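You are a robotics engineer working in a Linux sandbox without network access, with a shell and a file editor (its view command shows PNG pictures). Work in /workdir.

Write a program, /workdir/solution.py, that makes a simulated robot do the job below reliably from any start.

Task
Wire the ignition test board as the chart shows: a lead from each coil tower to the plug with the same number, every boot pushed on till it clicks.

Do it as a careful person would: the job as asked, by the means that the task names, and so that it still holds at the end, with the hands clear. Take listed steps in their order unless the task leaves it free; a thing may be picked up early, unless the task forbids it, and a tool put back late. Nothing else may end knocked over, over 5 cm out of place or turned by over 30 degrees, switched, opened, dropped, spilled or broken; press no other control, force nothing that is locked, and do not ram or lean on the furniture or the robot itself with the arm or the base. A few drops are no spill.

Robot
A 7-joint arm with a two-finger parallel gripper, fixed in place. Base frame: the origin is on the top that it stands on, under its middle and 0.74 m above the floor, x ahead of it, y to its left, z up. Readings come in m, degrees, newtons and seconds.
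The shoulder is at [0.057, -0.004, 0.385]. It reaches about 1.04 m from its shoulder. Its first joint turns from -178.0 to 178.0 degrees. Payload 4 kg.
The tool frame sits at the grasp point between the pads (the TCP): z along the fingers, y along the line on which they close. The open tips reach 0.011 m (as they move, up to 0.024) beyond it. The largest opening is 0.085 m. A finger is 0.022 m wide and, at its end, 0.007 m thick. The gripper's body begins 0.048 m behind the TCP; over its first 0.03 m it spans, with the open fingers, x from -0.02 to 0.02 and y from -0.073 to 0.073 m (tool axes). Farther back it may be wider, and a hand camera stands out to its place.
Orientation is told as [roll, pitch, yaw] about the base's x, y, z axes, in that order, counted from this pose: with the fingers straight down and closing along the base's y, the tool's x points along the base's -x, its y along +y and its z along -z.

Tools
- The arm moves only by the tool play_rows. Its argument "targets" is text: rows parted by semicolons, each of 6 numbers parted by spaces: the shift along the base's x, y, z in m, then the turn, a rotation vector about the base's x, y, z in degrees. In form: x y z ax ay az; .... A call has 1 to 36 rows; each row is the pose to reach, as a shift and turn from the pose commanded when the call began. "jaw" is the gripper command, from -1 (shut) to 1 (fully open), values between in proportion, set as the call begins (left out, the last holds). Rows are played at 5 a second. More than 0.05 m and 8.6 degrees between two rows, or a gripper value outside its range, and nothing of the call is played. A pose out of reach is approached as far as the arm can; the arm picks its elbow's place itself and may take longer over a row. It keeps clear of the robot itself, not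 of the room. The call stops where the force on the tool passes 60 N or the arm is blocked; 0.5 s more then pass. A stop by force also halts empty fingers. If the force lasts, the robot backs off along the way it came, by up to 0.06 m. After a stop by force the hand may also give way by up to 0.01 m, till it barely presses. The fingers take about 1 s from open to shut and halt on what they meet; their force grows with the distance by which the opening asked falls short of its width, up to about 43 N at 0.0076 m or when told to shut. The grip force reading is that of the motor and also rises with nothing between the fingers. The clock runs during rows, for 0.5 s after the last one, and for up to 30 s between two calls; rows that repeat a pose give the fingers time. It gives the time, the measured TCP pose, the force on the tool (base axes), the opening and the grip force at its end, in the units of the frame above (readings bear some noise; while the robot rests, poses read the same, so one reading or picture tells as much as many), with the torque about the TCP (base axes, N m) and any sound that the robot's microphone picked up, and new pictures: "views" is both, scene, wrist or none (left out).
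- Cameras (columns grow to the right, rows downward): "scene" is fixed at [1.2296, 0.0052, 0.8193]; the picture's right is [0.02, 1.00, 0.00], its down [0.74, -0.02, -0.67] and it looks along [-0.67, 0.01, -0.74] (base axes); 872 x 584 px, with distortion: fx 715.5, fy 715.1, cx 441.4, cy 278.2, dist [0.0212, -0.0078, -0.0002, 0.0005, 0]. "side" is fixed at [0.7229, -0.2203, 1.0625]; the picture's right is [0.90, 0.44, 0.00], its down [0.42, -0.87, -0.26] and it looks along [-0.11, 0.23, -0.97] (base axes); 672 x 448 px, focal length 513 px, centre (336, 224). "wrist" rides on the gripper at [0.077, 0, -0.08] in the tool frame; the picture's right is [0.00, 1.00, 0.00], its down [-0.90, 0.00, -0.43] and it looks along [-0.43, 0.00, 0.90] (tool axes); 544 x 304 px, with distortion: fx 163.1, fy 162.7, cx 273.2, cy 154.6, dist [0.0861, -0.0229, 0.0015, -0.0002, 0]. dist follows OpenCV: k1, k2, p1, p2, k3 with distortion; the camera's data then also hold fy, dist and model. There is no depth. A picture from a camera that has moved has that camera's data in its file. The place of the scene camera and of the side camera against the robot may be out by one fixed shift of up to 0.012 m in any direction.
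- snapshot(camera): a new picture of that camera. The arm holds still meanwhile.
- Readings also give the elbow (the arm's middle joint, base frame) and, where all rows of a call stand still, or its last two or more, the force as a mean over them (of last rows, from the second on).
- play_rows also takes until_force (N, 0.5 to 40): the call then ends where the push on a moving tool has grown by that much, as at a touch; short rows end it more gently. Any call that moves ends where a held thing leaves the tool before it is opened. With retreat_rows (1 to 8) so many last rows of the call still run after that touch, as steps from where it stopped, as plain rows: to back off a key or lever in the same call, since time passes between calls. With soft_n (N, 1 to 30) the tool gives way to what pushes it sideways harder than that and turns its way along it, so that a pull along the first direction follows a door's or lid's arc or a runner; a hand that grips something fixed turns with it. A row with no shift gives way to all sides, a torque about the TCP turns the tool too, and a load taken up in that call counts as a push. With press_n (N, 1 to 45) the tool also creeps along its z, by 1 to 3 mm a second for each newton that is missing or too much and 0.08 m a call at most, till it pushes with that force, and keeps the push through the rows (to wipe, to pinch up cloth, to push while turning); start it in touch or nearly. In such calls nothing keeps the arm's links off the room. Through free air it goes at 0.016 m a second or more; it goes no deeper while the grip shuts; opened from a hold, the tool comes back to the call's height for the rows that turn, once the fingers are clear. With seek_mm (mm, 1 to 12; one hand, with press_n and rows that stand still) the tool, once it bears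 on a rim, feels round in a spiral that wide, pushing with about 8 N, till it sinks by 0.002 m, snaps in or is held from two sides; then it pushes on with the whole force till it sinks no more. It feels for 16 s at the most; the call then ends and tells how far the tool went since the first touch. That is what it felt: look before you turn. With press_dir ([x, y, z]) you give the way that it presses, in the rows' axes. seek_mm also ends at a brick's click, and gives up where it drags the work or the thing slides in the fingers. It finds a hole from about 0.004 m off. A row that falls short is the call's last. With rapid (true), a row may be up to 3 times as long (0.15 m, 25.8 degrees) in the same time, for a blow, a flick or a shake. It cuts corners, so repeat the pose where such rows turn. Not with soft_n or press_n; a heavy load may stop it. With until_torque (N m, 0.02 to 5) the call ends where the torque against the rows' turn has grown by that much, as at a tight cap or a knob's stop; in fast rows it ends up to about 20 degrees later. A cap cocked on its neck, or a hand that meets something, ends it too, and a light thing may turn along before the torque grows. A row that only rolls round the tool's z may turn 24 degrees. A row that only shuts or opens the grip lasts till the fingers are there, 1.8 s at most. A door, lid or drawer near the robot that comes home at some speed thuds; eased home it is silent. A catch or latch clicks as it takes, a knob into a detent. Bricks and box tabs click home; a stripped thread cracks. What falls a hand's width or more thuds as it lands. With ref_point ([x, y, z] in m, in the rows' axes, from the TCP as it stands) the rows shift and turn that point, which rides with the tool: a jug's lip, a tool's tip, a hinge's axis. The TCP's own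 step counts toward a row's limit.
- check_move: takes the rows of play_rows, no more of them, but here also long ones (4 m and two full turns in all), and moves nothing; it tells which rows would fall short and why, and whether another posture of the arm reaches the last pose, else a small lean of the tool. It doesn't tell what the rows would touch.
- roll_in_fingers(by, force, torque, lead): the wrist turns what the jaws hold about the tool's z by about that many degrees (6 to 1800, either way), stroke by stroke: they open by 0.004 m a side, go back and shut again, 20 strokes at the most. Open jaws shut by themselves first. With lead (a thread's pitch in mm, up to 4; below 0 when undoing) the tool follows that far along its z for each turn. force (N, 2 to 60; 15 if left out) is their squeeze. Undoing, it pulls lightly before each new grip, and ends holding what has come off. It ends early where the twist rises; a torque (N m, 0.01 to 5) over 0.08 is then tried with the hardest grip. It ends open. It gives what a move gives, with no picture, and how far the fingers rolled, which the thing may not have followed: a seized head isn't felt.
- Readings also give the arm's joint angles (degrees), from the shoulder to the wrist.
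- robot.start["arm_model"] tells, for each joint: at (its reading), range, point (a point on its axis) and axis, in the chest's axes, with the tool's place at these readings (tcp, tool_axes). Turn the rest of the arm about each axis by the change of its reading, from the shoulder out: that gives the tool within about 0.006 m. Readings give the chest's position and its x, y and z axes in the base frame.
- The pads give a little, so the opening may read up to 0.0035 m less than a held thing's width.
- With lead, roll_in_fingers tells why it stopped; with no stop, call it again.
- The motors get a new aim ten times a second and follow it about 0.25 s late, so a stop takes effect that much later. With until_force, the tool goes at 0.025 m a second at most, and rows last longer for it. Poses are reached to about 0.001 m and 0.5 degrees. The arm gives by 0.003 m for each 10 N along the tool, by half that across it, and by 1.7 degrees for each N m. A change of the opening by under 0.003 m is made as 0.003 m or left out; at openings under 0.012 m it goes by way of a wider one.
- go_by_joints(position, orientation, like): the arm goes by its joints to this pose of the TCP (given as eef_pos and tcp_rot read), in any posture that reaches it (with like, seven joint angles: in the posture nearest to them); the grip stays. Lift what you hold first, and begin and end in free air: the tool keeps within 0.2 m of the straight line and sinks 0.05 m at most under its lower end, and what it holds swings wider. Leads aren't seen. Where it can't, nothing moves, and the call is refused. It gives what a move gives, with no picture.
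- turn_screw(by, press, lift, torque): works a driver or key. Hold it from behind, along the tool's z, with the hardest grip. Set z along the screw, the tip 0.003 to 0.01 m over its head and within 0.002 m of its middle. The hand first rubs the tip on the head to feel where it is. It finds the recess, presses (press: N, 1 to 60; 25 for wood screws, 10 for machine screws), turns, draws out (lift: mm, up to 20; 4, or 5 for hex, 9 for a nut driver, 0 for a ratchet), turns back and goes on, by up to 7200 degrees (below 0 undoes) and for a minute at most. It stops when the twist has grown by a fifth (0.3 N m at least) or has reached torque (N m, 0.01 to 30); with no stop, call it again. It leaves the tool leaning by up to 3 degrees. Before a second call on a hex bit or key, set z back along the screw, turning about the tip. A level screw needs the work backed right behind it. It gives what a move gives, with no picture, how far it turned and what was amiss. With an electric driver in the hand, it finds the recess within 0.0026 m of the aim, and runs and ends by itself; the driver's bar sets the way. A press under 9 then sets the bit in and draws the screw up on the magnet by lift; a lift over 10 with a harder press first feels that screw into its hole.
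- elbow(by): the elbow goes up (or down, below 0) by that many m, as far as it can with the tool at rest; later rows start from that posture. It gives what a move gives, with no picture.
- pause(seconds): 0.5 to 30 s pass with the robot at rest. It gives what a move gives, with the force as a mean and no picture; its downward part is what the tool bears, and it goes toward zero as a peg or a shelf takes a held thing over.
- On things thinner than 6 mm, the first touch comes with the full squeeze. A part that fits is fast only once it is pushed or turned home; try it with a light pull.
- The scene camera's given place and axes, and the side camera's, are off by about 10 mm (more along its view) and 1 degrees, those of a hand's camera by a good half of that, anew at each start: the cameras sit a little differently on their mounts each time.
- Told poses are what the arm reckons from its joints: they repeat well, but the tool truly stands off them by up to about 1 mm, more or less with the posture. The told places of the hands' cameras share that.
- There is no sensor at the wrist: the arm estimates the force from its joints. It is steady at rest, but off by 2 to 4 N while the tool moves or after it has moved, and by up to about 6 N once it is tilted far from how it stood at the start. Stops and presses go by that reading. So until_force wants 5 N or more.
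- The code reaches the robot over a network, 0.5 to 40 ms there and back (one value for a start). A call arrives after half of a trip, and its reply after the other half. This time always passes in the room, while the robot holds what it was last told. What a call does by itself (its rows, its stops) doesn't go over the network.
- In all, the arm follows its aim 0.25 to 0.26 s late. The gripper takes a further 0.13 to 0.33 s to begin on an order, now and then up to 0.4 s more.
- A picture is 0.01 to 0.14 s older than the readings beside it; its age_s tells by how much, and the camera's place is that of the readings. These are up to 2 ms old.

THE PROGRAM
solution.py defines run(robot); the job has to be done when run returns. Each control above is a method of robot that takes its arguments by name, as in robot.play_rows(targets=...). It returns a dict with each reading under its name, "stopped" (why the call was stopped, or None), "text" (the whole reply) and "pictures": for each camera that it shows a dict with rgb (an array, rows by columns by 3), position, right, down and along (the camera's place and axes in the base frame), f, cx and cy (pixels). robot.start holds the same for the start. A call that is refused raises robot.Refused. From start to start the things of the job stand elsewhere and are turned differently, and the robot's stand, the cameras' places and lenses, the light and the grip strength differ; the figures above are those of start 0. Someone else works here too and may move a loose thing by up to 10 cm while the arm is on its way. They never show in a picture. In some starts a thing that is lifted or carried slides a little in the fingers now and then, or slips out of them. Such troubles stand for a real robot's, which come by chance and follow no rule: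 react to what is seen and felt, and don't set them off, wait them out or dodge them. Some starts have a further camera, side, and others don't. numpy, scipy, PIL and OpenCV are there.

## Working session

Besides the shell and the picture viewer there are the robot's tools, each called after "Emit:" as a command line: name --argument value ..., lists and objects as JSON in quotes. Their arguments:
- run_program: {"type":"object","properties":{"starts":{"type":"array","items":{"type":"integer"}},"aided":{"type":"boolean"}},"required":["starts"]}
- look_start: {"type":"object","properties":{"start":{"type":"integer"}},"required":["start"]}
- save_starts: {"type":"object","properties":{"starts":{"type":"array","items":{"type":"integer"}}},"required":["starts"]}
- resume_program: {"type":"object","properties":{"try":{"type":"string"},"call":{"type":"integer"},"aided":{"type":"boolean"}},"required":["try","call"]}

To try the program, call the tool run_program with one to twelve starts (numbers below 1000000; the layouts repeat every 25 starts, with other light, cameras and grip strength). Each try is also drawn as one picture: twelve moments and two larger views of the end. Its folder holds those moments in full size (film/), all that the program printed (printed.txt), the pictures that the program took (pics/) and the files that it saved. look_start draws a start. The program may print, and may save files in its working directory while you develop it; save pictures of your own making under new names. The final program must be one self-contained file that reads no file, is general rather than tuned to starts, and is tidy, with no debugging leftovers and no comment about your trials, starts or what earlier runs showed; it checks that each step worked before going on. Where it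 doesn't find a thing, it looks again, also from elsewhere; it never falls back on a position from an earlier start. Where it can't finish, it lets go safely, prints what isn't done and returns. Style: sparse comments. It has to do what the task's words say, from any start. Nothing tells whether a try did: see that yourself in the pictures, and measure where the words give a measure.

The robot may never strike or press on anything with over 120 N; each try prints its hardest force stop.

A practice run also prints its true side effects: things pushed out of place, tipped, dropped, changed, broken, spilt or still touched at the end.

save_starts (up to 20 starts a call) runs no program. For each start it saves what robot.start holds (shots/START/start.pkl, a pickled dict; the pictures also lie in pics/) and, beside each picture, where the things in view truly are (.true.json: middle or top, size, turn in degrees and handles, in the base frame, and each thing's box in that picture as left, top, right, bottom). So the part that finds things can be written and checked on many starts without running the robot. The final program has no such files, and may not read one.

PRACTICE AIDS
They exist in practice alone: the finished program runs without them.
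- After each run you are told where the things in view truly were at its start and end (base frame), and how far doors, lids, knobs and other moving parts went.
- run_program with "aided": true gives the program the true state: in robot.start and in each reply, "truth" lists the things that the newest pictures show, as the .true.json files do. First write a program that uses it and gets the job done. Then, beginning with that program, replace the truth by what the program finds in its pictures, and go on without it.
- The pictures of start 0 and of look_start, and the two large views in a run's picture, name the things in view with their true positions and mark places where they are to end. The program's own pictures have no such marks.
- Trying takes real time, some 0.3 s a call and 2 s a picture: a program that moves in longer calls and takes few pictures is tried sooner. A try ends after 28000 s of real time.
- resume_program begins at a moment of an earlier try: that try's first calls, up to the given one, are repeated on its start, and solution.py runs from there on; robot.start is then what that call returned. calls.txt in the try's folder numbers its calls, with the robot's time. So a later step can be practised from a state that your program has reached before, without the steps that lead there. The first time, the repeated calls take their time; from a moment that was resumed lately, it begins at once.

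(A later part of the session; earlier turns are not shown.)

```bash
cd /workdir; cat src/7_job.py dev/hooks.py; cat dev/show.sh dev/data6.py
```

```text
OVER_BOARD = (-0.17, 0.17, -0.17, 0.08, 0.33)
HELD_WIDTH = {"grey": (0.012, 0.025), "black": (0.01, 0.022), "cable": (0.0012, 0.009)}


class Job:
    def __init__(self, robot):
        self.robot = robot
        self.arm = Arm(robot)
        self.kin = self.arm.kin
        self.random = np.random.default_rng(1)
        self.world = self.error = None
        self.seats = {}
        self.setbacks = 0

    def noise(self, count):
        """Random costs that make each new attempt differ from the last."""
        return self.random.random(count) * min(0.6 * self.setbacks, 2.5)

    def travel(self, goals):
        """Takes the empty hand to the first of some postures that has an easy way, else to the easiest."""
        arm, best = self.arm, (np.inf, None)
        for goal in goals:
            best = min(best, free_way(self.world, arm, goal), key=lambda option: option[0])
            if best[0] < 1.5:
                break
        if best[1] is not None:
            return arm.run(best[1])
        if arm.position[2] < 0.3:
            arm.move(arm.position + 0.04 * UP - 0.02 * arm.R[:, 2], None, 0.005, until_force=12)
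        return False

    def pictures(self, centre, radius, distance, facing=UP, rolled=0.0, keep_out=None):
        """Yields hand camera pictures of a patch of the bench, each from another side."""
        arm, earlier = self.arm, []
        for _ in range(14):
            goals = viewpoints(self.world, arm, self.random, (centre, radius, distance, facing), earlier, rolled, keep_out)
            if self.travel(itertools.islice(goals, 0, 16, 4)):
                if arm.opening < FULL_OPENING - 0.004:
                    arm.set_opening(FULL_OPENING)
                earlier.append(View(arm.snapshot("wrist")))
                yield earlier[-1].picture

    def sights(self, count, *patch, **options):
        pictures = itertools.islice(self.pictures(*patch, **options), count)
        return [Sight(p, self.error, self.world.board) for p in pictures]

    def look(self, count, *patch, **options):
        sights = self.sights(count, *patch, **options)
        if len(sights) < 3:
            return
        world = self.world
        for key, boot in list(world.seated.items()):
            if boot.shown(sights) > 3 and boot.evidence(sights) < 0.3:
                closer = self.sights(5, boot.middle, 0.03, 0.2)
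                if closer and boot.shown(closer) > 3 and boot.evidence(closer) < 0.3:
                    del world.seated[key]
        world.update(sights)

    def find_the_board(self):
        self.arm.move(self.arm.position * [1, 1, 0] + 0.37 * UP, jaw=1.0)
        rough = find_board(View(self.arm.snapshot("scene")))
        if rough is None:
            raise Unfinished("the board was not found")
        self.world = World(rough, self.kin.shoulder)
        pictures, result = [], None
        for picture in self.pictures(rough.to_base([0.03, -0.03, 0.05]), 0.11, 0.21, UP, 2.5):
            pictures.append(picture)
            result = calibrate(pictures, rough) if len(pictures) >= 6 else None
            if result:
                break
        if not result:
            raise Unfinished("the board could not be measured")
        self.error, board = result
        self.world.board = board
        sights = [Sight(p, self.error, board) for p in pictures]
        towers, _ = read_numbers([(s, board) for s in sights], TOWERS * [1.97, 1, 0] + [0, 0.001, 0.05], True)
        plugs, _ = read_numbers([(s, board) for s in sights], PLUGS * [1, 0, 0] + [0, -0.1415, 0.03], False)
        for kind, numbers, tips in (("grey", towers, TOWERS), ("black", plugs, PLUGS)):
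            for number, tip in zip(numbers, tips):
                self.seats[kind, number] = board.to_base(tip) - SEAT_DEPTH[kind] * UP
        facing = board.R @ unit([0, -1, 1.2])
        self.world.chart = find_chart(self.sights(2, board.to_base([0, 0.15, 0.1]), 0.14, 0.32, facing), board)[0]

    def survey(self, *sides):
        """Looks over the robot's side of the board (1), the board itself (0) or its far side (-1)."""
        world = self.world
        for side in sides:
            if side:
                self.look(6, world.board.to_base([0, -0.07, 0]) + 0.32 * side * world.near, 0.16, 0.27)
            else:
                self.look(6, world.board.to_base([0, -0.05, 0.13]), 0.15, 0.27, keep_out=OVER_BOARD)

    def found_again(self, boot):
        same = [b for b in self.world.loose if b.kind == boot.kind and norm(b.middle - boot.middle) < 0.02]
        return same[0] if same else None

    def holds(self, kind):
        return HELD_WIDTH[kind][0] < self.arm.opening < HELD_WIDTH[kind][1]

    def take(self, grasps, i, boot=None):
        """Grasps a boot, or else a cable, and lifts it a little; False where the fingers don't hold it."""
        arm, position, R = self.arm, grasps.position[i], grasps.R[i]
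        kind = boot.kind if boot else "cable"
        arm.set_opening(grasps.opening[i])
        if not self.travel([grasps.q[i]]):
            return False
        if boot:
            sights = 6 * [Sight(arm.snapshot("wrist"), self.error, self.world.board, arm.opening)]
            if boot.shown(sights) > 3 and boot.evidence(sights) < 0.3:
                return False
        arm.move(position - 0.02 * R[:, 2], R, 0.015)
        arm.move(position + (0 if boot else 0.0015) * R[:, 2], R, 0.005, until_force=12)
        arm.set_opening(0)
        if self.holds(kind):
            arm.move(position + LIFT * UP, R, 0.015)
        if self.holds(kind):
            return True
        self.let_go(grasps.opening[i])
        return False

    def let_go(self, opening):
        arm = self.arm
        arm.move(arm.position, arm.R)
        arm.set_opening(opening)
        arm.move(arm.position - APPROACH * arm.R[:, 2], None, 0.015)

    def push_on(self, grip, seat, yaw):
        """Feels for the socket and pushes the boot on; True once it has clicked."""
        arm, depth = self.arm, SEAT_DEPTH[grip.kind]
        position, R = grip.upright(seat, yaw)
        clicks = arm.clicks
        for shift in (0, 0.005, -0.005, 0.01, -0.01):
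            aim = position + shift * level(R[:, 2])
            arm.move(aim + (depth + 0.01) * UP, R, 0.015)
            if not self.holds(grip.kind):
                break
            arm.move(aim - 0.014 * UP, R, 0.003, until_force=20)
            if arm.clicks == clicks and arm.position[2] < aim[2] + depth - 0.007:
                arm.move(aim - 0.02 * UP, R, 0.003, until_force=30)
            if arm.clicks > clicks:
                return True
            arm.move(arm.position * [1, 1, 0] + (aim[2] + depth + 0.01) * UP, R, 0.005, until_force=25)
        return False

    def put_aside(self, grip, seat, hazard):
        """Stands a boot that could not be fitted on an open spot."""
        arm = self.arm
        spots, costs = landings(self.world, seat, [])
        spot, yaw = grid(range(len(spots)), np.radians(np.arange(0, 360, 30))).T
        low, R = grip.upright(spots[spot.astype(int)] + 0.025 * UP, yaw)
        way, i = plan_laying(self.world, self.kin, arm.q, grip.spheres(), low + 0.13 * UP, low, R,
                             costs[spot.astype(int)], hazard)
        if way is not None and arm.run(way, 0.03, 6):
            arm.move(low[i], R[i], 0.005, until_force=10)

    def fit(self, boot, key, fixed=None):
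        """Takes a boot to its tower or plug and pushes it on; fixed is the lead's other boot where that is on."""
        world, arm, seat = self.world, self.arm, self.seats[key]
        _, grasps, i = plan_pick(world, self.kin, boot, seat, not fixed, self.noise)
        if i is None or not self.take(grasps, i, boot):
            return False
        grip = grasps.grip(i, boot, world.lines[boot])
        world.take_up(world.lines[boot])
        if fixed:
            other_end, hazard = fixed.tail, tether_hazard(fixed.tail, TETHER, 0)
            way, yaw = plan_second_carry(world, self.kin, arm.q, grip, seat, fixed.tail) or (None, 0)
            there = way is not None and arm.run(way, 0.03, 6)
        else:
            hazard = None
            way, low, yaw, other_end = plan_first_carry(world, self.kin, arm.q, grip, seat) or (None, 0, 0, seat)
            there = (way is not None and arm.run(way, 0.03, 6) and arm.move(low, None, 0.015)
                     and arm.move(*grip.upright(seat + HOVER * UP, yaw), 0.015))
        done = there and self.push_on(grip, seat, yaw)
        if not done and self.holds(boot.kind):
            self.put_aside(grip, seat, hazard)
        self.let_go(2 * boot.radius + 0.012)
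        if done:
            world.seated[key] = Boot(boot.kind, seat, -UP)
            world.expect_arch(world.seated[key].tail, other_end)
            self.look(6, (seat + other_end) / 2 * [1, 1, 0] + 0.13 * UP, 0.15, 0.27, keep_out=OVER_BOARD)
        else:
            self.survey(0, 1)
        return done

    def move_by_cable(self, boot, wanted, poses):
        """Takes a cable at about a distance from its boot and lays it down by the best of the poses offered."""
        world, arm, line = self.world, self.arm, self.world.lines[boot]
        pick = plan_cable_pick(world, self.kin, line, wanted, self.noise)
        if pick is None or not self.take(*pick[:2]):
            return False
        world.take_up(line)
        high, low, R, costs, hazard = poses(pick[2])
        way, i = plan_laying(world, self.kin, arm.q, hand_spheres(arm.opening), high, low, R, costs, hazard)
        laid = way is not None and arm.run(way, 0.03, 6) and self.holds("cable") and arm.move(low[i], R[i], 0.015)
        laid = laid and self.holds("cable")
        self.let_go(0.025)
        return laid

    def park(self, boot):
        """Moves a whole lead to the robot's side of the board."""
        world = self.world
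        self.look(5, world.lines[boot].mean(0), 0.12, 0.19)
        boot = self.found_again(boot)
        if boot is None:
            return False

        def poses(held):
            hang = max(held + BOOT_LENGTH[boot.kind], CABLE_LENGTH - held + BOOT_LENGTH[OTHER[boot.kind]]) - 0.03
            spots, ways, costs = parkings(world)
            legs = np.sign((boot.tail - self.arm.position) @ self.arm.R[:, 1])
            return (spots - 0.02 * ways + (hang + 0.07) * UP, spots + (hang - 0.03) * ways + 0.045 * UP,
                    frame(-UP, legs * np.cross(ways, UP)), costs, hanging_hazard(world, hang))

        laid = self.move_by_cable(boot, CABLE_LENGTH / 2, poses)
        self.survey(*((1,) if laid else (-1, 0, 1)))
        return laid

    def shift_free_end(self, fixed):
        """Moves the free boot of a half fitted lead to an open spot."""
        world = self.world

        def poses(held):
            hang = CABLE_LENGTH - held + BOOT_LENGTH[OTHER[fixed.kind]] - 0.02
            spots, costs = landings(world, fixed.mouth, [])
            spot, yaw = grid(range(len(spots)), np.radians(np.arange(0, 360, 30))).T
            spots, costs = spots[spot.astype(int)], costs[spot.astype(int)]
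            high = spots + (hang + 0.06) * UP
            costs = costs + 40 * np.maximum(norm(high - fixed.tail) - 0.85 * held, 0)
            hanging, tether = hanging_hazard(world, hang), tether_hazard(fixed.tail, 0.85 * held, 0)
            return (high, spots + 0.08 * level(fixed.mouth - spots) + 0.65 * hang * UP, frame(-UP, heading(yaw)), costs,
                    lambda places: hanging(places) + tether(places))

        self.move_by_cable(fixed, CABLE_LENGTH - 0.1, poses)
        self.survey(0, 1)

    def free_end(self, fixed):
        """The loose boot that belongs to a fitted one."""
        world = self.world
        if world.partner.get(fixed) in world.loose:
            return world.partner[fixed]
        spare = [b for b in world.loose if b.kind != fixed.kind and b not in world.partner
                 and norm(b.tail - fixed.tail) < TETHER and world.lines[b][:, 2].max() > 0.1]
        return spare[0] if len(spare) == 1 else None

    def finish_lead(self, fixed, key):
        boot = self.free_end(fixed)
        if boot:
            self.look(4, boot.middle, 0.06, 0.17)
        else:
            self.look(6, self.world.lines[fixed][-1], 0.12, 0.22)
        boot = self.free_end(fixed)
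        if boot and self.fit(boot, key, fixed):
            return True
        if self.setbacks % 2 and fixed in self.world.seated.values():
            self.shift_free_end(fixed)
        elif not boot:
            self.survey(0, 1)
        return False

    def start_lead(self, number):
        """Fits the first boot of the lead that lies best, or else moves a lead to where it can be taken."""
        world = self.world
        far = [b for b in world.loose if world.is_far(b)]
        options = []
        for kind, extra in (("grey", 0.0), ("black", 1.5)):
            for boot in far if far and not world.seated else world.loose:
                if boot.kind == kind and min(options, default=(np.inf,))[0] > extra + 1.5:
                    cost = plan_pick(world, self.kin, boot, self.seats[kind, number], True, self.noise)[0]
                    options.append((cost + extra + 3 * world.covered(boot), len(options), boot))
        cost, _, boot = min(options, default=(np.inf, 0, None))
        others = [b for b in far if not np.isfinite(cost) or b not in (boot, world.partner.get(boot))]
        if far and not world.seated and (others or cost > 5 + self.setbacks):
            return self.park(min(others or far, key=lambda b: world.covered(b) + self.noise(1)[0]))
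        if np.isfinite(cost):
            self.look(4, boot.middle, 0.06, 0.17)
            boot = self.found_again(boot)
            if boot and self.fit(boot, (boot.kind, number)):
                return True
        elif world.loose and self.park(world.loose[self.random.integers(len(world.loose))]):
            return False
        self.survey(*((1,) if self.setbacks % 3 < 2 else (-1, 0, 1)))
        return False

    def open_numbers(self):
        """The leads still to do, from the far side on; the one from the nearest back tower has to cross and goes last."""
        near, back = self.world.near, self.world.board.R[:, 1]
        last = max(DIGITS, key=lambda n: self.seats["grey", n] @ (near + back))
        order = sorted(DIGITS, key=lambda n: (n == last, self.seats["black", n] @ near))
        return [n for n in order if any((kind, n) not in self.world.seated for kind in OTHER)]

    def wire(self):
        self.find_the_board()
        self.survey(1, -1)
        seated = self.world.seated
        for _ in range(40):
            numbers = self.open_numbers()
            if not numbers or self.setbacks > 9:
                break
            begun = [(kind, n) for kind, n in seated if n in numbers]
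            if begun:
                kind, number = begun[0]
                done = self.finish_lead(seated[kind, number], (OTHER[kind], number))
            else:
                done = self.start_lead(numbers[0])
            self.setbacks = 0 if done else self.setbacks + 1
        if self.open_numbers():
            raise Unfinished(f"leads {sorted(self.open_numbers())} are not wired")


def run(robot):
    job = Job(robot)
    try:
        job.wire()
        print("All four leads are on and have clicked.")
    except Unfinished as reason:
        print(f"Not done: {reason}.")
import pickle, time, sys, traceback
np.set_printoptions(precision=3,suppress=True,linewidth=200)
LOG=open('log.txt','w')
def say(*a): print(*a,file=LOG,flush=True)
class Proxy:
    def __init__(s,r): s.r=r; s.start=r.start; s.Refused=r.Refused; s.n=0; s.last=None; s.clock=0; s.log=open('replies.txt','w')
    def __getattr__(s,name):
        f=getattr(s.r,name)
        def g(**k):
            s.n+=1
            try: out=f(**k)
            except s.Refused as e: say('REFUSED',s.n,name,e); raise
            s.last=out; s.clock=out.get('clock',s.clock)
            for p in out.get('pictures',{}).values(): p['truth']=out.get('truth')
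            kk={a:(b if a!='targets' else len(b.split(';'))) for a,b in k.items()} if name!='go_by_joints' else ''
            s.log.write(f"#{s.n} {name} {kk}\n{out['text']}\n"); s.log.flush()
            heard=[l for l in out['text'].splitlines() if l.startswith('heard')]
            if out.get('stopped') or heard or 'out of reach' in out['text'] or name=='go_by_joints' or norm(np.array(out.get('contact_force',[0,0,0])))>12:
                say('   !',s.n,name,kk,str(out.get('stopped'))[:50],heard,'SHORT' if 'out of reach' in out['text'] else '',out.get('eef_pos'),out.get('contact_force'),out.get('grip_width'))
            return out
        return g
T0=time.time(); LOOKS=[0]
def boot_rec(b): return (b.kind,b.mouth,b.axis,b.quality)
def world_rec(w):
    return dict(board=w.board.pose,shoulder=w.shoulder,chart=w.chart and w.chart.pose,loose=[boot_rec(b) for b in w.loose],seated={k:boot_rec(b) for k,b in w.seated.items()},cloud=w.cloud.copy())
def cm(p): return str(np.round(JOB.world.board.to_local(p)*100).astype(int)).replace('[ ','[').replace('  ',' ')
def stamp(): return f'#{JOB.robot.n} t{JOB.robot.clock:.0f}/{time.time()-T0:.0f}/{time.process_time():.0f}'
_update=World.update
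def update(w,sights,*a):
    before=world_rec(w); r=_update(w,sights,*a); LOOKS[0]+=1
    pickle.dump(dict(before=before,after=world_rec(w),pics=[s.picture for s in sights],error=JOB.error,q=JOB.arm.q,call=JOB.robot.n,seats=JOB.seats),open(f'look{LOOKS[0]:02d}.pkl','wb'))
    say(f'look {LOOKS[0]} {stamp()} n{len(sights)}:',' '.join(f"{b.kind[0]}{cm(b.middle)}{b.quality:.2f}{'S' if w.partner.get(b) in w.seated.values() else 'P' if b in w.partner else ''}" for b in w.loose))
    return r
World.update=update
_init=Job.__init__
def init(s,robot):
    global JOB; JOB=s; pickle.dump(robot.start,open('start.pkl','wb')); _init(s,Proxy(robot))
Job.__init__=init
def brief(x):
    if isinstance(x,Boot): return x.kind[0]+cm(x.middle)
    if isinstance(x,Grasps): return 'G'
    if isinstance(x,np.ndarray): return cm(x) if x.shape==(3,) else f'<{len(x)}>'
    if isinstance(x,float): return f'{x:.2f}'
    if isinstance(x,tuple): return '('+' '.join(brief(y) for y in x)+')'
    if isinstance(x,(int,str,np.integer,bool,np.bool_)) or x is None: return str(x)
    return ''
def logged(name):
    f=getattr(Job,name)
    def g(s,*a,**k):
        if name in ('start_lead','finish_lead','park','shift_free_end','put_aside','fit'): say(f'{name}',*[brief(x) for x in a],stamp(),'setbacks',s.setbacks)
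        if name=='take': G,i=a[:2]; say(f'  take cost {G.cost[i]:.2f} at {cm(G.position[i])} z{s.world.board.R.T@G.R[i][:,2]} y{s.world.board.R.T@G.R[i][:,1]} place {G.place[i]} shape {G.shape[i]}')
        if name=='push_on': R=a[0].upright(a[1],a[2])[1]; say(f'  push_on hand z{s.world.board.R.T@R[:,2]} bend{s.world.board.R.T@R@a[0].bend}')
        r=f(s,*a,**k)
        if name in ('take','push_on','fit','move_by_cable'): say(f'  {name} -> {r} {stamp()} w {s.arm.opening} q {np.degrees(s.arm.q).round()}')
        return r
    setattr(Job,name,g)
for n in ('take','push_on','fit','start_lead','finish_lead','park','shift_free_end','put_aside','move_by_cable'): logged(n)
def logged_fn(name):
    f=globals()[name]
    def g(*a,**k):
        r=f(*a,**k); say(f'    {name}',*[brief(x) for x in a if isinstance(x,Boot)],'->',brief(r)); return r
    globals()[name]=g
for n in ('plan_pick','plan_first_carry','plan_second_carry','plan_cable_pick','plan_laying'): logged_fn(n)
_run=Arm.run
def arm_run(s,way,*a):
    r=_run(s,way,*a)
    if a or not r:
        p=s.kin.forward(way)[0]; say(f'    way {"carry" if a else "free"} ->',r,' '.join(cm(x) for x in p[::8]),f'w {s.opening}',stamp())
        if a and SPY: s.snapshot('scene')
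    return r
Arm.run=arm_run
SPY=True
_main=run
def run(robot):
    try: _main(robot)
    except Exception: say(traceback.format_exc()); print(traceback.format_exc()[-300:])
    say('END',stamp(),sorted(JOB.world.seated))
#!/bin/bash
# show.sh RUN [first last]: compact log
grep -v -E 'go_by_joints  None|fit -> |move_by_cable -> True' /workdir/runs/$1/log.txt | sed -E "s/ q \[[^]]*\]//; s/'targets': //; s/play_rows //; s/stopped in row ([0-9]+): the force on the tool changed b?y?/F\1/; s/'until_force': /uf/; s/t([0-9]+)\/[0-9]+\/[0-9]+/t\1/; s/  +/ /g; s/\[ /[/g; s/0\.([0-9][0-9])[0-9]([] ])/.\1\2/g; s/'heard: //; s/setbacks /sb/" | awk -v a=${2:-0} -v b=${3:-99999} '{ if (match($0,/#[0-9]+/)) n=substr($0,RSTART+1,RLENGTH-1)+0; if (n>=a && n<=b) print }' | cut -c1-${W:-170}
exec(open('/workdir/dev/load.py').read())
def load6(s):
    L=pickle.load(open(f'/workdir/runs/006_start{s}/log.pkl','rb'))
    f=f'/workdir/dev/cal6_{s}.pkl'
    if not os.path.exists(f):
        e,b=calibrate([p for p in L['P'] if p],Place(*L['rough'])); pickle.dump((e,b.pose),open(f,'wb'))
    e,b=pickle.load(open(f,'rb'))
    truth=json.load(open(glob.glob(f'/workdir/shots/{s}/pics/*scene.true.json')[0]))['things']
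    return [View(p,e) for p in L['P'] if p],[View(p,e) for p in L['S'] if p],Place(*b),truth,L
def true_boots(things):
    out=[]
    for x in things:
        if 'boot' in x['name']:
            y=np.radians(x['yaw']+90); t=np.radians(x['tilt'])
            out.append(('black' if x['name'].startswith('long') else 'grey',np.array(x['centre']),heading(y),t,x.get('foot_top_z')))
    return out
def compare(boots,things):
    T=true_boots(things); used=set()
    for b in boots:
        k=min(range(len(T)),key=lambda i:norm(T[i][1]-b.middle)); kind,c,h,t,ft=T[k]
        d=b.middle-c
        if norm(d)>0.015 or kind!=b.kind: print('  FALSE',b.kind,b.middle,b.axis,round(b.quality,2),round(norm(d),3)); continue
        used.add(k); h=h*np.sign(h@b.axis)
        s=unit(np.cross(b.axis,UP)); u=np.cross(s,b.axis)
        print(f'  {b.kind:5} q {b.quality:.2f} along {d@b.axis*1e3:5.1f} side {d@s*1e3:5.1f} up {d@u*1e3:5.1f} yaw {np.degrees(np.arcsin(np.cross(h,unit(b.axis*[1,1,0]))[2])):5.1f} tilt {np.degrees(np.arccos(abs(b.axis[2]))):.0f}/{np.degrees(t):.0f} z {c[2]}')
    return [T[i][:2] for i in range(len(T)) if i not in used]
def top(pts,b,boots=(),lines=(),zmax=.02):
    im=np.full((460,1300,3),255,'uint8')
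    l=b.to_local(pts)
    f=lambda p:(int(650+p[0]*1000),int(140-p[1]*1000))
    cv2.rectangle(im,f((-.17,-.167)),f((.17,.073)),(200,200,200))
    for p in np.vstack([TOWERS,PLUGS]): cv2.circle(im,f(p),6,(200,160,0),1)
    for p in l[np.argsort(l[:,2])]:
        c=cv2.applyColorMap(np.uint8([[np.clip((p[2]+.004)/(zmax+.004),0,1)*255]]),cv2.COLORMAP_JET)[0,0][::-1]
        cv2.circle(im,f(p),2,tuple(int(x) for x in c),-1)
    for x in boots:
        cv2.line(im,f(b.to_local(x.tail)),f(b.to_local(x.mouth)),(0,0,0) if x.kind=='black' else (150,150,150),9)
    for i,x in enumerate(lines):
        cv2.polylines(im,[np.int32([f(p) for p in b.to_local(x)])],False,[(255,0,255),(0,0,0),(0,120,0),(120,60,0)][i%4],1)
    return im
def world_from(r):
    w=World(Place(*r['board']),r.get('shoulder',np.array([.057,-.004,.385]))); w.chart=r['chart'] is not None and Place(*r['chart']) or None
    w.loose=[Boot(*b) for b in r['loose']]; w.seated={k:Boot(*b) for k,b in r['seated'].items()}; w.cloud=r['cloud']
    return w
def load_look(run,n):
    L=pickle.load(open(f'/workdir/runs/{run}/look{n:02d}.pkl','rb')); b=Place(*L['after']['board'])
    L['sights']=[Sight(p,L['error'],b) for p in L['pics']]; L['board']=b
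    L['kin']=Kinematics(pickle.load(open(f'/workdir/runs/{run}/start.pkl','rb')))
    t={}
    for p in L['pics']:
        for x in p.get('truth') or []: t[(x['name'],tuple(np.round(x['centre'],2)))]=x
    L['truth']=list(t.values())
    return L
def overlay(s,w=None,cloud=None,boots=(),scale=1.0):
    im=cv2.resize(s.rgb,None,fx=scale,fy=scale,interpolation=cv2.INTER_CUBIC)
    f=lambda p:np.int32((s.project(np.asarray(p))[0]+.5)*scale)
    if w is not None: cloud=w.cloud; boots=w.loose
    if cloud is not None and len(cloud):
        for u in f(cloud)[s.project(cloud)[1]]: im[u[1],u[0]]=(255,255,0)
    for b in boots:
        if s.project(b.middle)[1]: cv2.line(im,tuple(f(b.tail)),tuple(f(b.mouth)),(255,0,0) if b.kind=='black' else (0,255,0),1)
    return im
```

```bash
cd /workdir; dev/show.sh 009_start0 | head -120; ls runs/009_start0 runs/009_start0/film
```

```text
look 1 #31 t45 n6: b[-44 4 1]1.09P b[-29 -9 1]1.04P g[-23 -7 1]0.82P g[-38 5 1]0.77P
look 2 #46 t79 n6: b[32 -2 1]1.12P b[18 1 1]1.07 g[24 -1 1]0.78 g[39 -2 1]0.77P b[-44 4 1]1.09P b[-29 -9 1]1.04P g[-23 -7 1]0.82P g[-38 5 1]0.77P
start_lead 4 #46 t79 sb0
 plan_pick g[24 -1 1] -> (3.58 G 3)
 plan_pick g[39 -2 1] -> (inf G None)
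 plan_pick b[32 -2 1] -> (inf G None)
 plan_pick b[18 1 1] -> (3.66 G 0)
park b[32 -2 1] #46 t79 sb0
look 3 #57 t94 n5: b[32 -2 1]1.09P g[39 -2 1]0.82P g[24 -1 1]0.66P b[-44 4 1]1.09P b[18 1 1]1.07P b[-29 -9 1]1.04P g[-23 -7 1]0.82P g[-38 5 1]0.77P
 plan_cable_pick -> (G 7 0.18)
 take cost 0.53 at [34 -22 3] z[.43 -.57 -.69] y[-.79 -.60 .00] place 6 shape 4
 take -> True #66 t118 w 0.006
 plan_laying -> (<49> 5)
 way carry -> True [34 -22 10] [32 -15 39] [26 -9 45] [16 -5 45] [5 -1 45] [-7 4 44] [-18 12 37] w .00 #70 t131
look 4 #88 t160 n6: b[-44 4 1]1.08P b[-29 -9 1]1.08P b[-39 -7 2]1.07P g[-23 -7 2]0.81P g[-38 5 1]0.77P g[-34 3 2]0.76P b[18 1 1]1.07P g[24 -1 1]0.66P
start_lead 4 #88 t160 sb0
 plan_pick g[24 -1 1] -> (3.96 G 3)
 plan_pick b[18 1 1] -> (3.61 G 0)
look 5 #96 t172 n4: b[18 1 1]1.03 g[24 -1 1]0.79P b[19 0 2]0.73P b[-44 4 1]1.08P b[-29 -9 1]1.08P b[-39 -7 2]1.07P g[-23 -7 2]0.81P g[-38 5 1]0.77P g[-34 3 2]0.76P
fit g[24 -1 1] (grey 4) #96 t172 sb0
 plan_pick g[24 -1 1] -> (4.14 G 3)
 take cost 1.17 at [24 -2 3] z[0.2 .56 -.79] y[.97 -.05 .20] place 0 shape 2
 take -> True #103 t186 w 0.0139
 plan_first_carry -> (<49> [-30 3 25] 3.56 [-21 -1 0])
 way carry -> True [24 -2 10] [22 -2 31] [9 0 38] [-3 1 38] [-16 2 38] [-28 3 38] [-30 3 38] w 0.0144 #106 t197
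 push_on hand z[.29 .76 -.57] bend[.83 -.54 -0. ]
 ! 111 {14, uf20} F7 [] [0.539, 0.1282, 0.1113] [-0.3, -0.4, 3.0] 0.0211
 ! 114 {14, uf20} F11 [] [0.5382, 0.1328, 0.1007] [-0.7, -0.3, 0.1] 0.0211
 ! 115 {11, uf30} F8 [] [0.5384, 0.1325, 0.0991] [-0.3, -0.7, 2.0] 0.0211
 ! 116 {4, uf25} F4 [] [0.5378, 0.135, 0.1058] [-1.6, 0.0, 9.5] 0.0211
 ! 118 {13, uf20} F6 [] [0.5421, 0.1223, 0.1112] [0.7, -1.8, 2.8] 0.0211
 ! 121 {14, uf20} F9 [] [0.5358, 0.1376, 0.1064] [-0.7, -0.3, 0.9] 0.0211
 ! 124 {14, uf20} None [] [0.5491, 0.1131, 0.0858] [3.9, -9.7, 17.7] 0.0211
 ! 125 {3, uf30} None [] [0.5495, 0.1131, 0.0854] [1.5, -11.1, 28.9] 0.0211
 push_on -> False #126 t232 w 0.0211
put_aside [3 -3 6] None #126 t232 sb0
 plan_laying -> (<49> 20)
 way carry -> True [2 -6 12] [-1 -4 17] [-4 -1 18] [-7 1 18] [-10 4 18] [-13 7 18] [-17 9 18] w 0.0211 #127 t235
look 6 #145 t267 n6: g[-23 -7 2]0.79P b[-44 4 1]1.08P b[-29 -9 1]1.08P b[-39 -7 2]1.07P g[-38 5 1]0.77P g[-34 3 2]0.76P
look 7 #157 t283 n6: b[-44 4 1]1.13P b[-39 -7 2]1.09P b[-29 -9 1]1.05P g[-34 3 1]0.81P g[-38 5 1]0.81P g[-23 -7 1]0.79P
look 8 #171 t312 n6: b[-44 4 1]1.15P b[-39 -7 2]1.09P b[-29 -9 1]1.04P g[-34 3 2]0.80P g[-38 5 1]0.78P g[-23 -7 2]0.73P
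start_lead 4 #171 t312 sb1
 plan_pick g[-34 3 2] -> (0.91 G 43)
look 9 #179 t324 n4: b[-39 -7 2]1.13P b[-44 4 1]1.00P b[-11 12 2]0.98 b[-28 -9 1]0.96P g[-17 11 2]0.86 g[-38 5 1]0.83P g[-34 3 1]0.80P g[-23 -7 2]0.73P
fit g[-34 3 1] (grey 4) #179 t324 sb1
 plan_pick g[-34 3 1] -> (0.83 G 38)
 take cost 0.27 at [-33 2 3] z[-.59 .29 -.74] y[.62 .74 -.20] place 1 shape 3
 take -> True #189 t352 w 0.0139
 plan_first_carry -> (<49> [-10 1 26] 0.21 [-21 4 0])
 way carry -> True [-33 2 10] [-32 2 25] [-27 2 30] [-22 2 30] [-16 2 31] [-11 1 38] [-10 1 39] w 0.0139 #191 t359
 push_on hand z[-.38 -.59 -.70] bend[-.93 .36 0. ]
 ! 196 {14, uf20} F14 [snap'] [0.5284, 0.1633, 0.0982] [-1.3, 0.5, 1.6] 0.0211
 push_on -> True #196 t369 w 0.0211
look 10 #212 t393 n6: b[-11 12 2]1.01 b[-16 -11 3]0.98S g[-17 11 2]0.81 b[-44 4 1]1.00P b[-28 -9 1]0.96P g[-38 5 1]0.83P g[-23 -7 2]0.73P
finish_lead g[3 -3 8] (black 4) #212 t393 sb0
look 11 #220 t406 n4: b[-28 -9 1]1.10P b[-16 -11 3]1.01S b[-11 12 2]0.95 g[-17 11 3]0.82 g[-23 -7 1]0.80P g[-37 5 2]0.70P b[-44 4 1]1.00P
fit b[-16 -11 3] (black 4) g[3 -3 8] #220 t406 sb0
 plan_pick b[-16 -11 3] -> (0.35 G 129)
 take cost 0.02 at [-15 -11 4] z[-.06 .35 -.93] y[.20 0.92 .33] place 2 shape 3
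 take -> True #228 t425 w 0.012
 plan_second_carry -> (<49> 3.14)
 way carry -> True [-15 -11 12] [-11 -14 23] [-8 -16 27] [-5 -16 27] [-2 -17 27] [3 -16 24] [10 -13 15] w 0.0163 #230 t431
 push_on hand z[.50 .49 -.70] bend[-.35 .93 0. ]
 ! 233 {19, uf20} F19 [snap'] [0.6488, 0.1266, 0.1005] [-1.2, 0.2, 2.7] 0.018
 push_on -> True #233 t436 w 0.018
look 12 #249 t457 n6: b[-28 -9 1]1.10P b[-44 4 1]1.00P b[-11 12 2]0.95 g[-17 11 3]0.82 g[-23 -7 1]0.80P g[-37 5 2]0.70P
start_lead 2 #249 t457 sb0
 plan_pick g[-17 11 3] -> (1.61 G 5)
 plan_pick g[-23 -7 1] -> (1.07 G 32)
look 13 #258 t479 n4: b[-44 4 1]1.11 b[-28 -9 1]1.09P g[-23 -7 1]0.76P g[-38 5 1]0.75 b[-11 12 2]0.95 g[-17 11 3]0.82
fit g[-23 -7 1] (grey 2) #258 t479 sb0
 plan_pick g[-23 -7 1] -> (1.51 G 32)
 take cost 0.82 at [-22 -8 3] z[-.36 .61 -.69] y[0.86 0.51 -.00] place 1 shape 3
 take -> True #267 t501 w 0.0149
 plan_first_carry -> (<49> [-12 2 26] 0.63 [-22 2 0])
 way carry -> True [-22 -8 10] [-21 -8 25] [-18 -7 30] [-15 -6 30] [-12 -2 31] [-12 1 38] [-12 2 39] w 0.0149 #270 t511
 push_on hand z[-.11 -.69 -.70] bend[-.98 0.16 0. ]
 ! 275 {14, uf20} F8 [] [0.4808, 0.1169, 0.1115] [-2.2, -1.7, 1.0] 0.0223
 ! 278 {14, uf20} F7 [] [0.4837, 0.1123, 0.1147] [-1.9, -1.0, 1.5] 0.0223
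 ! 281 {14, uf20} F13 [snap'] [0.48, 0.1178, 0.0966] [1.0, -3.4, 1.6] 0.0223
 push_on -> True #281 t528 w 0.0223
look 14 #298 t554 n6: b[-11 12 1]0.99 b[-18 -4 3]0.96S g[-17 10 2]0.76 b[-44 4 1]1.11P g[-38 5 1]0.75P
finish_lead g[-3 -3 8] (black 2) #298 t554 sb0
look 15 #306 t568 n4: b[-18 -5 3]1.05S b[-11 12 1]0.88 g[-17 11 2]0.84 b[-44 4 1]1.11P g[-38 5 1]0.75P
fit b[-18 -5 3] (black 2) g[-3 -3 8] #306 t568 sb0
 plan_pick b[-18 -5 3] -> (0.15 G 183)
 take cost 0.02 at [-18 -6 5] z[.60 .61 -.50] y[0.27 -.75 -0.6 ] place 2 shape 7
 take -> True #315 t589 w 0.0124
 plan_second_carry -> (<49> 0.00)
 way carry -> True [-18 -6 12] [-16 -7 31] [-13 -8 37] [-11 -9 37] [-9 -10 37] [-7 -12 31] [-4 -13 15] w 0.0156 #317 t595
 push_on hand z[.64 .63 -.42] bend[.45 0.89 -0. ]
 ! 320 {20, uf20} F20 [snap'] [0.5495, 0.0233, 0.0964] [-1.1, -4.6, 4.3] 0.018
 push_on -> True #320 t600 w 0.018
look 16 #336 t621 n6: b[-11 12 1]1.02 g[-17 10 2]0.83 b[-44 4 1]1.11P g[-38 5 1]0.75P
start_lead 1 #336 t621 sb0
 plan_pick g[-17 10 2] -> (8.62 G 26)
 plan_pick g[-38 5 1] -> (1.74 G 10)
look 17 #344 t633 n4: b[-44 4 1]1.14P g[-38 5 1]0.78P b[-11 12 1]1.02 g[-17 10 2]0.83
fit g[-38 5 1] (grey 1) #344 t633 sb0
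 plan_pick g[-38 5 1] -> (1.83 G 24)
 take cost 0.68 at [-38 4 2] z[-.40 .70 -.58] y[.86 .49 -.00] place 1 shape 4
 take -> True #352 t654 w 0.0149
 plan_first_carry -> (<49> [-17 -7 26] 6.07 [-24 1 0])
 way carry -> True [-37 4 9] [-43 2 38] [-43 0 46] [-39 -2 46] [-36 -3 46] [-30 -5 43] [-17 -7 39] w 0.0149 #355 t666
 push_on hand z[-.51 -.33 -.78] bend[-.54 .84 0. ]
 ! 360 {14, uf20} F14 [snap'] [0.4942, 0.2008, 0.0996] [-1.3, 1.1, 2.2] 0.0223
 push_on -> True #360 t677 w 0.0223
look 18 #376 t701 n6: b[-11 12 1]0.85 g[-17 10 3]0.78
finish_lead g[3 3 8] (black 1) #376 t701 sb0
look 19 #390 t730 n6: b[-11 12 1]1.05 b[-16 3 3]1.04S g[-17 10 2]0.83 b[10 -9 12]0.70 g[-4 11 21]0.68
fit b[-16 3 3] (black 1) g[3 3 8] #390 t730 sb0
 plan_pick b[-16 3 3] -> (0.29 G 52)
 take cost 0.00 at [-16 2 4] z[-.24 .47 -.84] y[.73 -.47 -.48] place 1 shape 7
 take -> True #398 t749 w 0.0127
 plan_second_carry -> (<49> 6.07)
 way carry -> True [-16 2 11] [-15 2 31] [-14 1 37] [-13 -1 37] [-12 -4 37] [-11 -8 31] [-12 -13 14] w 0.0161 #400 t756
 push_on hand z[.76 0.49 -.42] bend[.05 .99 0. ]
 ! 403 {19, uf20} F19 [snap'] [0.4963, -0.0282, 0.0873] [0.7, 0.1, 3.9] 0.0187
 push_on -> True #403 t761 w 0.0187
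look 20 #419 t785 n6: b[-11 12 1]1.05 g[-17 10 2]0.84
runs/009_start0:
calls.txt
film
film.png
log.txt
look01.pkl
look02.pkl
look03.pkl
look04.pkl
look05.pkl
look06.pkl
look07.pkl
look08.pkl
look09.pkl
look10.pkl
look11.pkl
look12.pkl
look13.pkl
look14.pkl
look15.pkl
look16.pkl
look17.pkl
look18.pkl
look19.pkl
look20.pkl
look21.pkl
look22.pkl
look23.pkl
look24.pkl
look25.pkl
look26.pkl
look27.pkl
look28.pkl
look29.pkl
look30.pkl
look31.pkl
look32.pkl
look33.pkl
look34.pkl
look35.pkl
look36.pkl
look37.pkl
look38.pkl
look39.pkl
look40.pkl
look41.pkl
look42.pkl
look43.pkl
look44.pkl
look45.pkl
look46.pkl
look47.pkl
look48.pkl
look49.pkl
pics
printed.txt
replies.txt
solution.py
start.pkl

runs/009_start0/film:
00_0s.png
01_52s.png
02_131s.png
03_197s.png
04_293s.png
05_431s.png
06_627s.png
07_745s.png
08_873s.png
09_1054s.png
10_1418s.png
11_1605s.png
```

View /workdir/runs/009_start0/film.png

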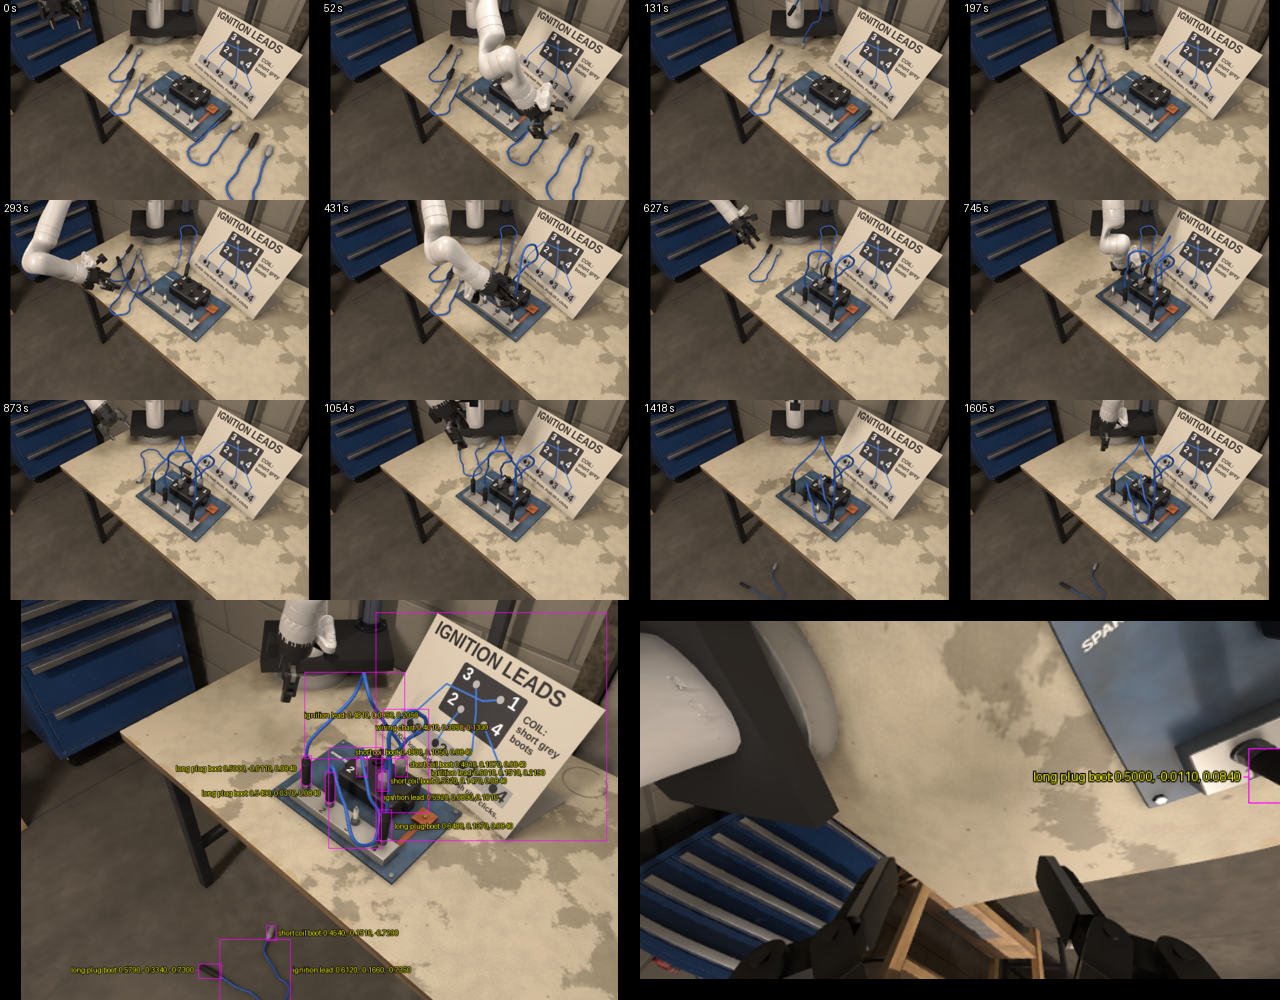

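```bash
cd /workdir; W=150 dev/show.sh 009_start0 419 720 | grep -v '^look' | head -90; grep -n -i -E "thud|leaves|left the" runs/009_start0/replies.txt | head
```

```text
start_lead 3 #419 t785 sb0
 plan_pick g[-17 10 2] -> (4.41 G 33)
 plan_pick b[-11 12 1] -> (inf G None)
fit g[-17 10 2] (grey 3) #427 t799 sb0
 plan_pick g[-17 10 2] -> (5.00 G 37)
 take cost 0.09 at [-16 10 4] z[-0.41 .03 -.91] y[.86 .34 -.37] place 1 shape 6
 take -> True #435 t822 w 0.0139
 plan_first_carry -> None
put_aside [-3 3 6] None #435 t822 sb0
 plan_laying -> (<49> 108)
 way carry -> True [-17 10 11] [-18 -1 16] [-19 -7 18] [-20 -11 18] [-22 -15 18] [-23 -16 18] [-24 -12 18] w 0.0139 #437 t829
start_lead 3 #480 t900 sb1
 plan_pick g[-23 -8 1] -> (5.22 G 2)
 plan_pick b[-12 11 1] -> (9.16 G 9)
 plan_pick b[-23 27 9] -> (2.35 G 3)
start_lead 3 #503 t946 sb2
 plan_pick g[-23 -8 1] -> (7.38 G 1)
 plan_pick b[-12 11 1] -> (9.15 G 9)
fit g[-23 -8 1] (grey 3) #511 t960 sb2
 plan_pick g[-23 -8 1] -> (7.29 G 1)
 take cost 1.55 at [-23 -9 3] z[.02 -.07 -.99] y[.93 .36 -.00] place 0 shape 5
 take -> True #520 t980 w 0.0149
 plan_first_carry -> (<49> [-30 6 24] 5.65 [-27 -3 0])
 way carry -> True [-23 -9 10] [-24 -6 26] [-25 -4 30] [-26 -1 30] [-27 1 30] [-28 4 32] [-30 6 37] w 0.0149 #524 t1000
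 push_on hand z[.98 .15 -.08] bend[.15 -.98 0. ]
 ! 529 {15, uf20} F9 [] [0.4407, 0.1324, 0.0944] [0.4, -3.7, 1.6] 0.0223
 ! 532 {14, uf20} F8 [] [0.4435, 0.1368, 0.0964] [1.2, -3.9, 1.2] 0.0221
 ! 535 {15, uf20} F8 [] [0.4376, 0.1291, 0.0978] [1.4, -4.3, 3.0] 0.0221
 ! 538 {14, uf20} F9 [] [0.4464, 0.141, .09] [0.4, -2.6, 1.7] 0.0221
 ! 541 {14, uf20} F7 [] [0.4347, 0.1253, 0.0977] [1.9, -4.2, 4.0] 0.0221
 push_on -> False #542 t1026 w 0.0221
put_aside [-3 3 6] None #542 t1026 sb2
 plan_laying -> (None 0)
 ! 547 {20} None [thud'] [0.3536, -0.1263, 0.3294] [0.7, -1.1, 1.9] 0.0331
start_lead 3 #611 t1152 sb3
 plan_pick g[-33 18 1] -> (inf G None)
 plan_pick b[-42 9 1] -> (1.57 G 4)
fit b[-42 9 1] (black 3) #619 t1165 sb3
 plan_pick b[-42 9 1] -> (1.98 G 1)
 take cost 1.34 at [-41 9 3] z[-.58 .50 -0.63 ] y[.65 .75 -.00] place 0 shape 4
 ! 628 {5} None [] SHORT [0.1363, -0.088, 0.0643] [-2.0, -2.4, 0.6] 0.0124
 take -> True #628 t1185 w 0.0124
 plan_first_carry -> None
put_aside [4 -12 5] None #628 t1185 sb3
 plan_laying -> (None 7)
start_lead 3 #668 t1250 sb4
 plan_pick b[-43 9 1] -> (2.82 G 1)
fit b[-43 9 1] (black 3) #676 t1262 sb4
 plan_pick b[-43 9 1] -> (3.71 G 5)
 take cost 3.17 at [-40 8 3] z[-.62 .46 -.62] y[.59 .80 -.00] place 2 shape 4
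 take -> True #684 t1281 w 0.012
 plan_first_carry -> (<49> [-15 -19 23] 3.56 [-23 -14 0])
 way carry -> True [-40 8 9] [-36 3 26] [-32 -1 30] [-28 -6 30] [-23 -10 30] [-19 -15 32] [-15 -19 36] w .01 #686 t1288
 push_on hand z[.22 .57 -.78] bend[-.93 .36 0. ]
 ! 692 {4, uf30} None [] [0.6073, 0.0749, 0.0977] [0.8, 3.1, 18.9] 0.012
 ! 696 {3, uf30} None [] [0.6051, 0.0787, 0.0956] [0.7, 1.2, 14.1] 0.012
 ! 699 {19, uf20} None [] [0.6096, 0.0692, 0.1029] [0.7, 1.6, 13.1] 0.012
 ! 700 {3, uf30} None [] [0.6107, 0.0705, 0.1011] [-1.4, 2.5, 18.8] 0.012
 ! 704 {4, uf30} None [] [0.6023, 0.0818, 0.0935] [0.5, 1.3, 13.6] 0.012
 ! 707 {20, uf20} None [] [0.6116, 0.0661, 0.1049] [-1.6, 2.0, 17.1] 0.012
 ! 708 {3, uf30} None [] [0.6123, 0.0672, 0.1031] [-1.6, 3.5, 22.7] 0.012
 push_on -> False #709 t1342 w 0.012
put_aside [4 -12 5] None #709 t1342 sb4
 plan_laying -> (<49> 7)
 way carry -> True [3 -14 15] [-2 -17 22] [-6 -16 26] [-10 -14 27] [-14 -12 28] [-17 -9 27] [-19 -3 22] w .01 #710 t1346
5278:heard: thud
6956:heard: thud, thud
```

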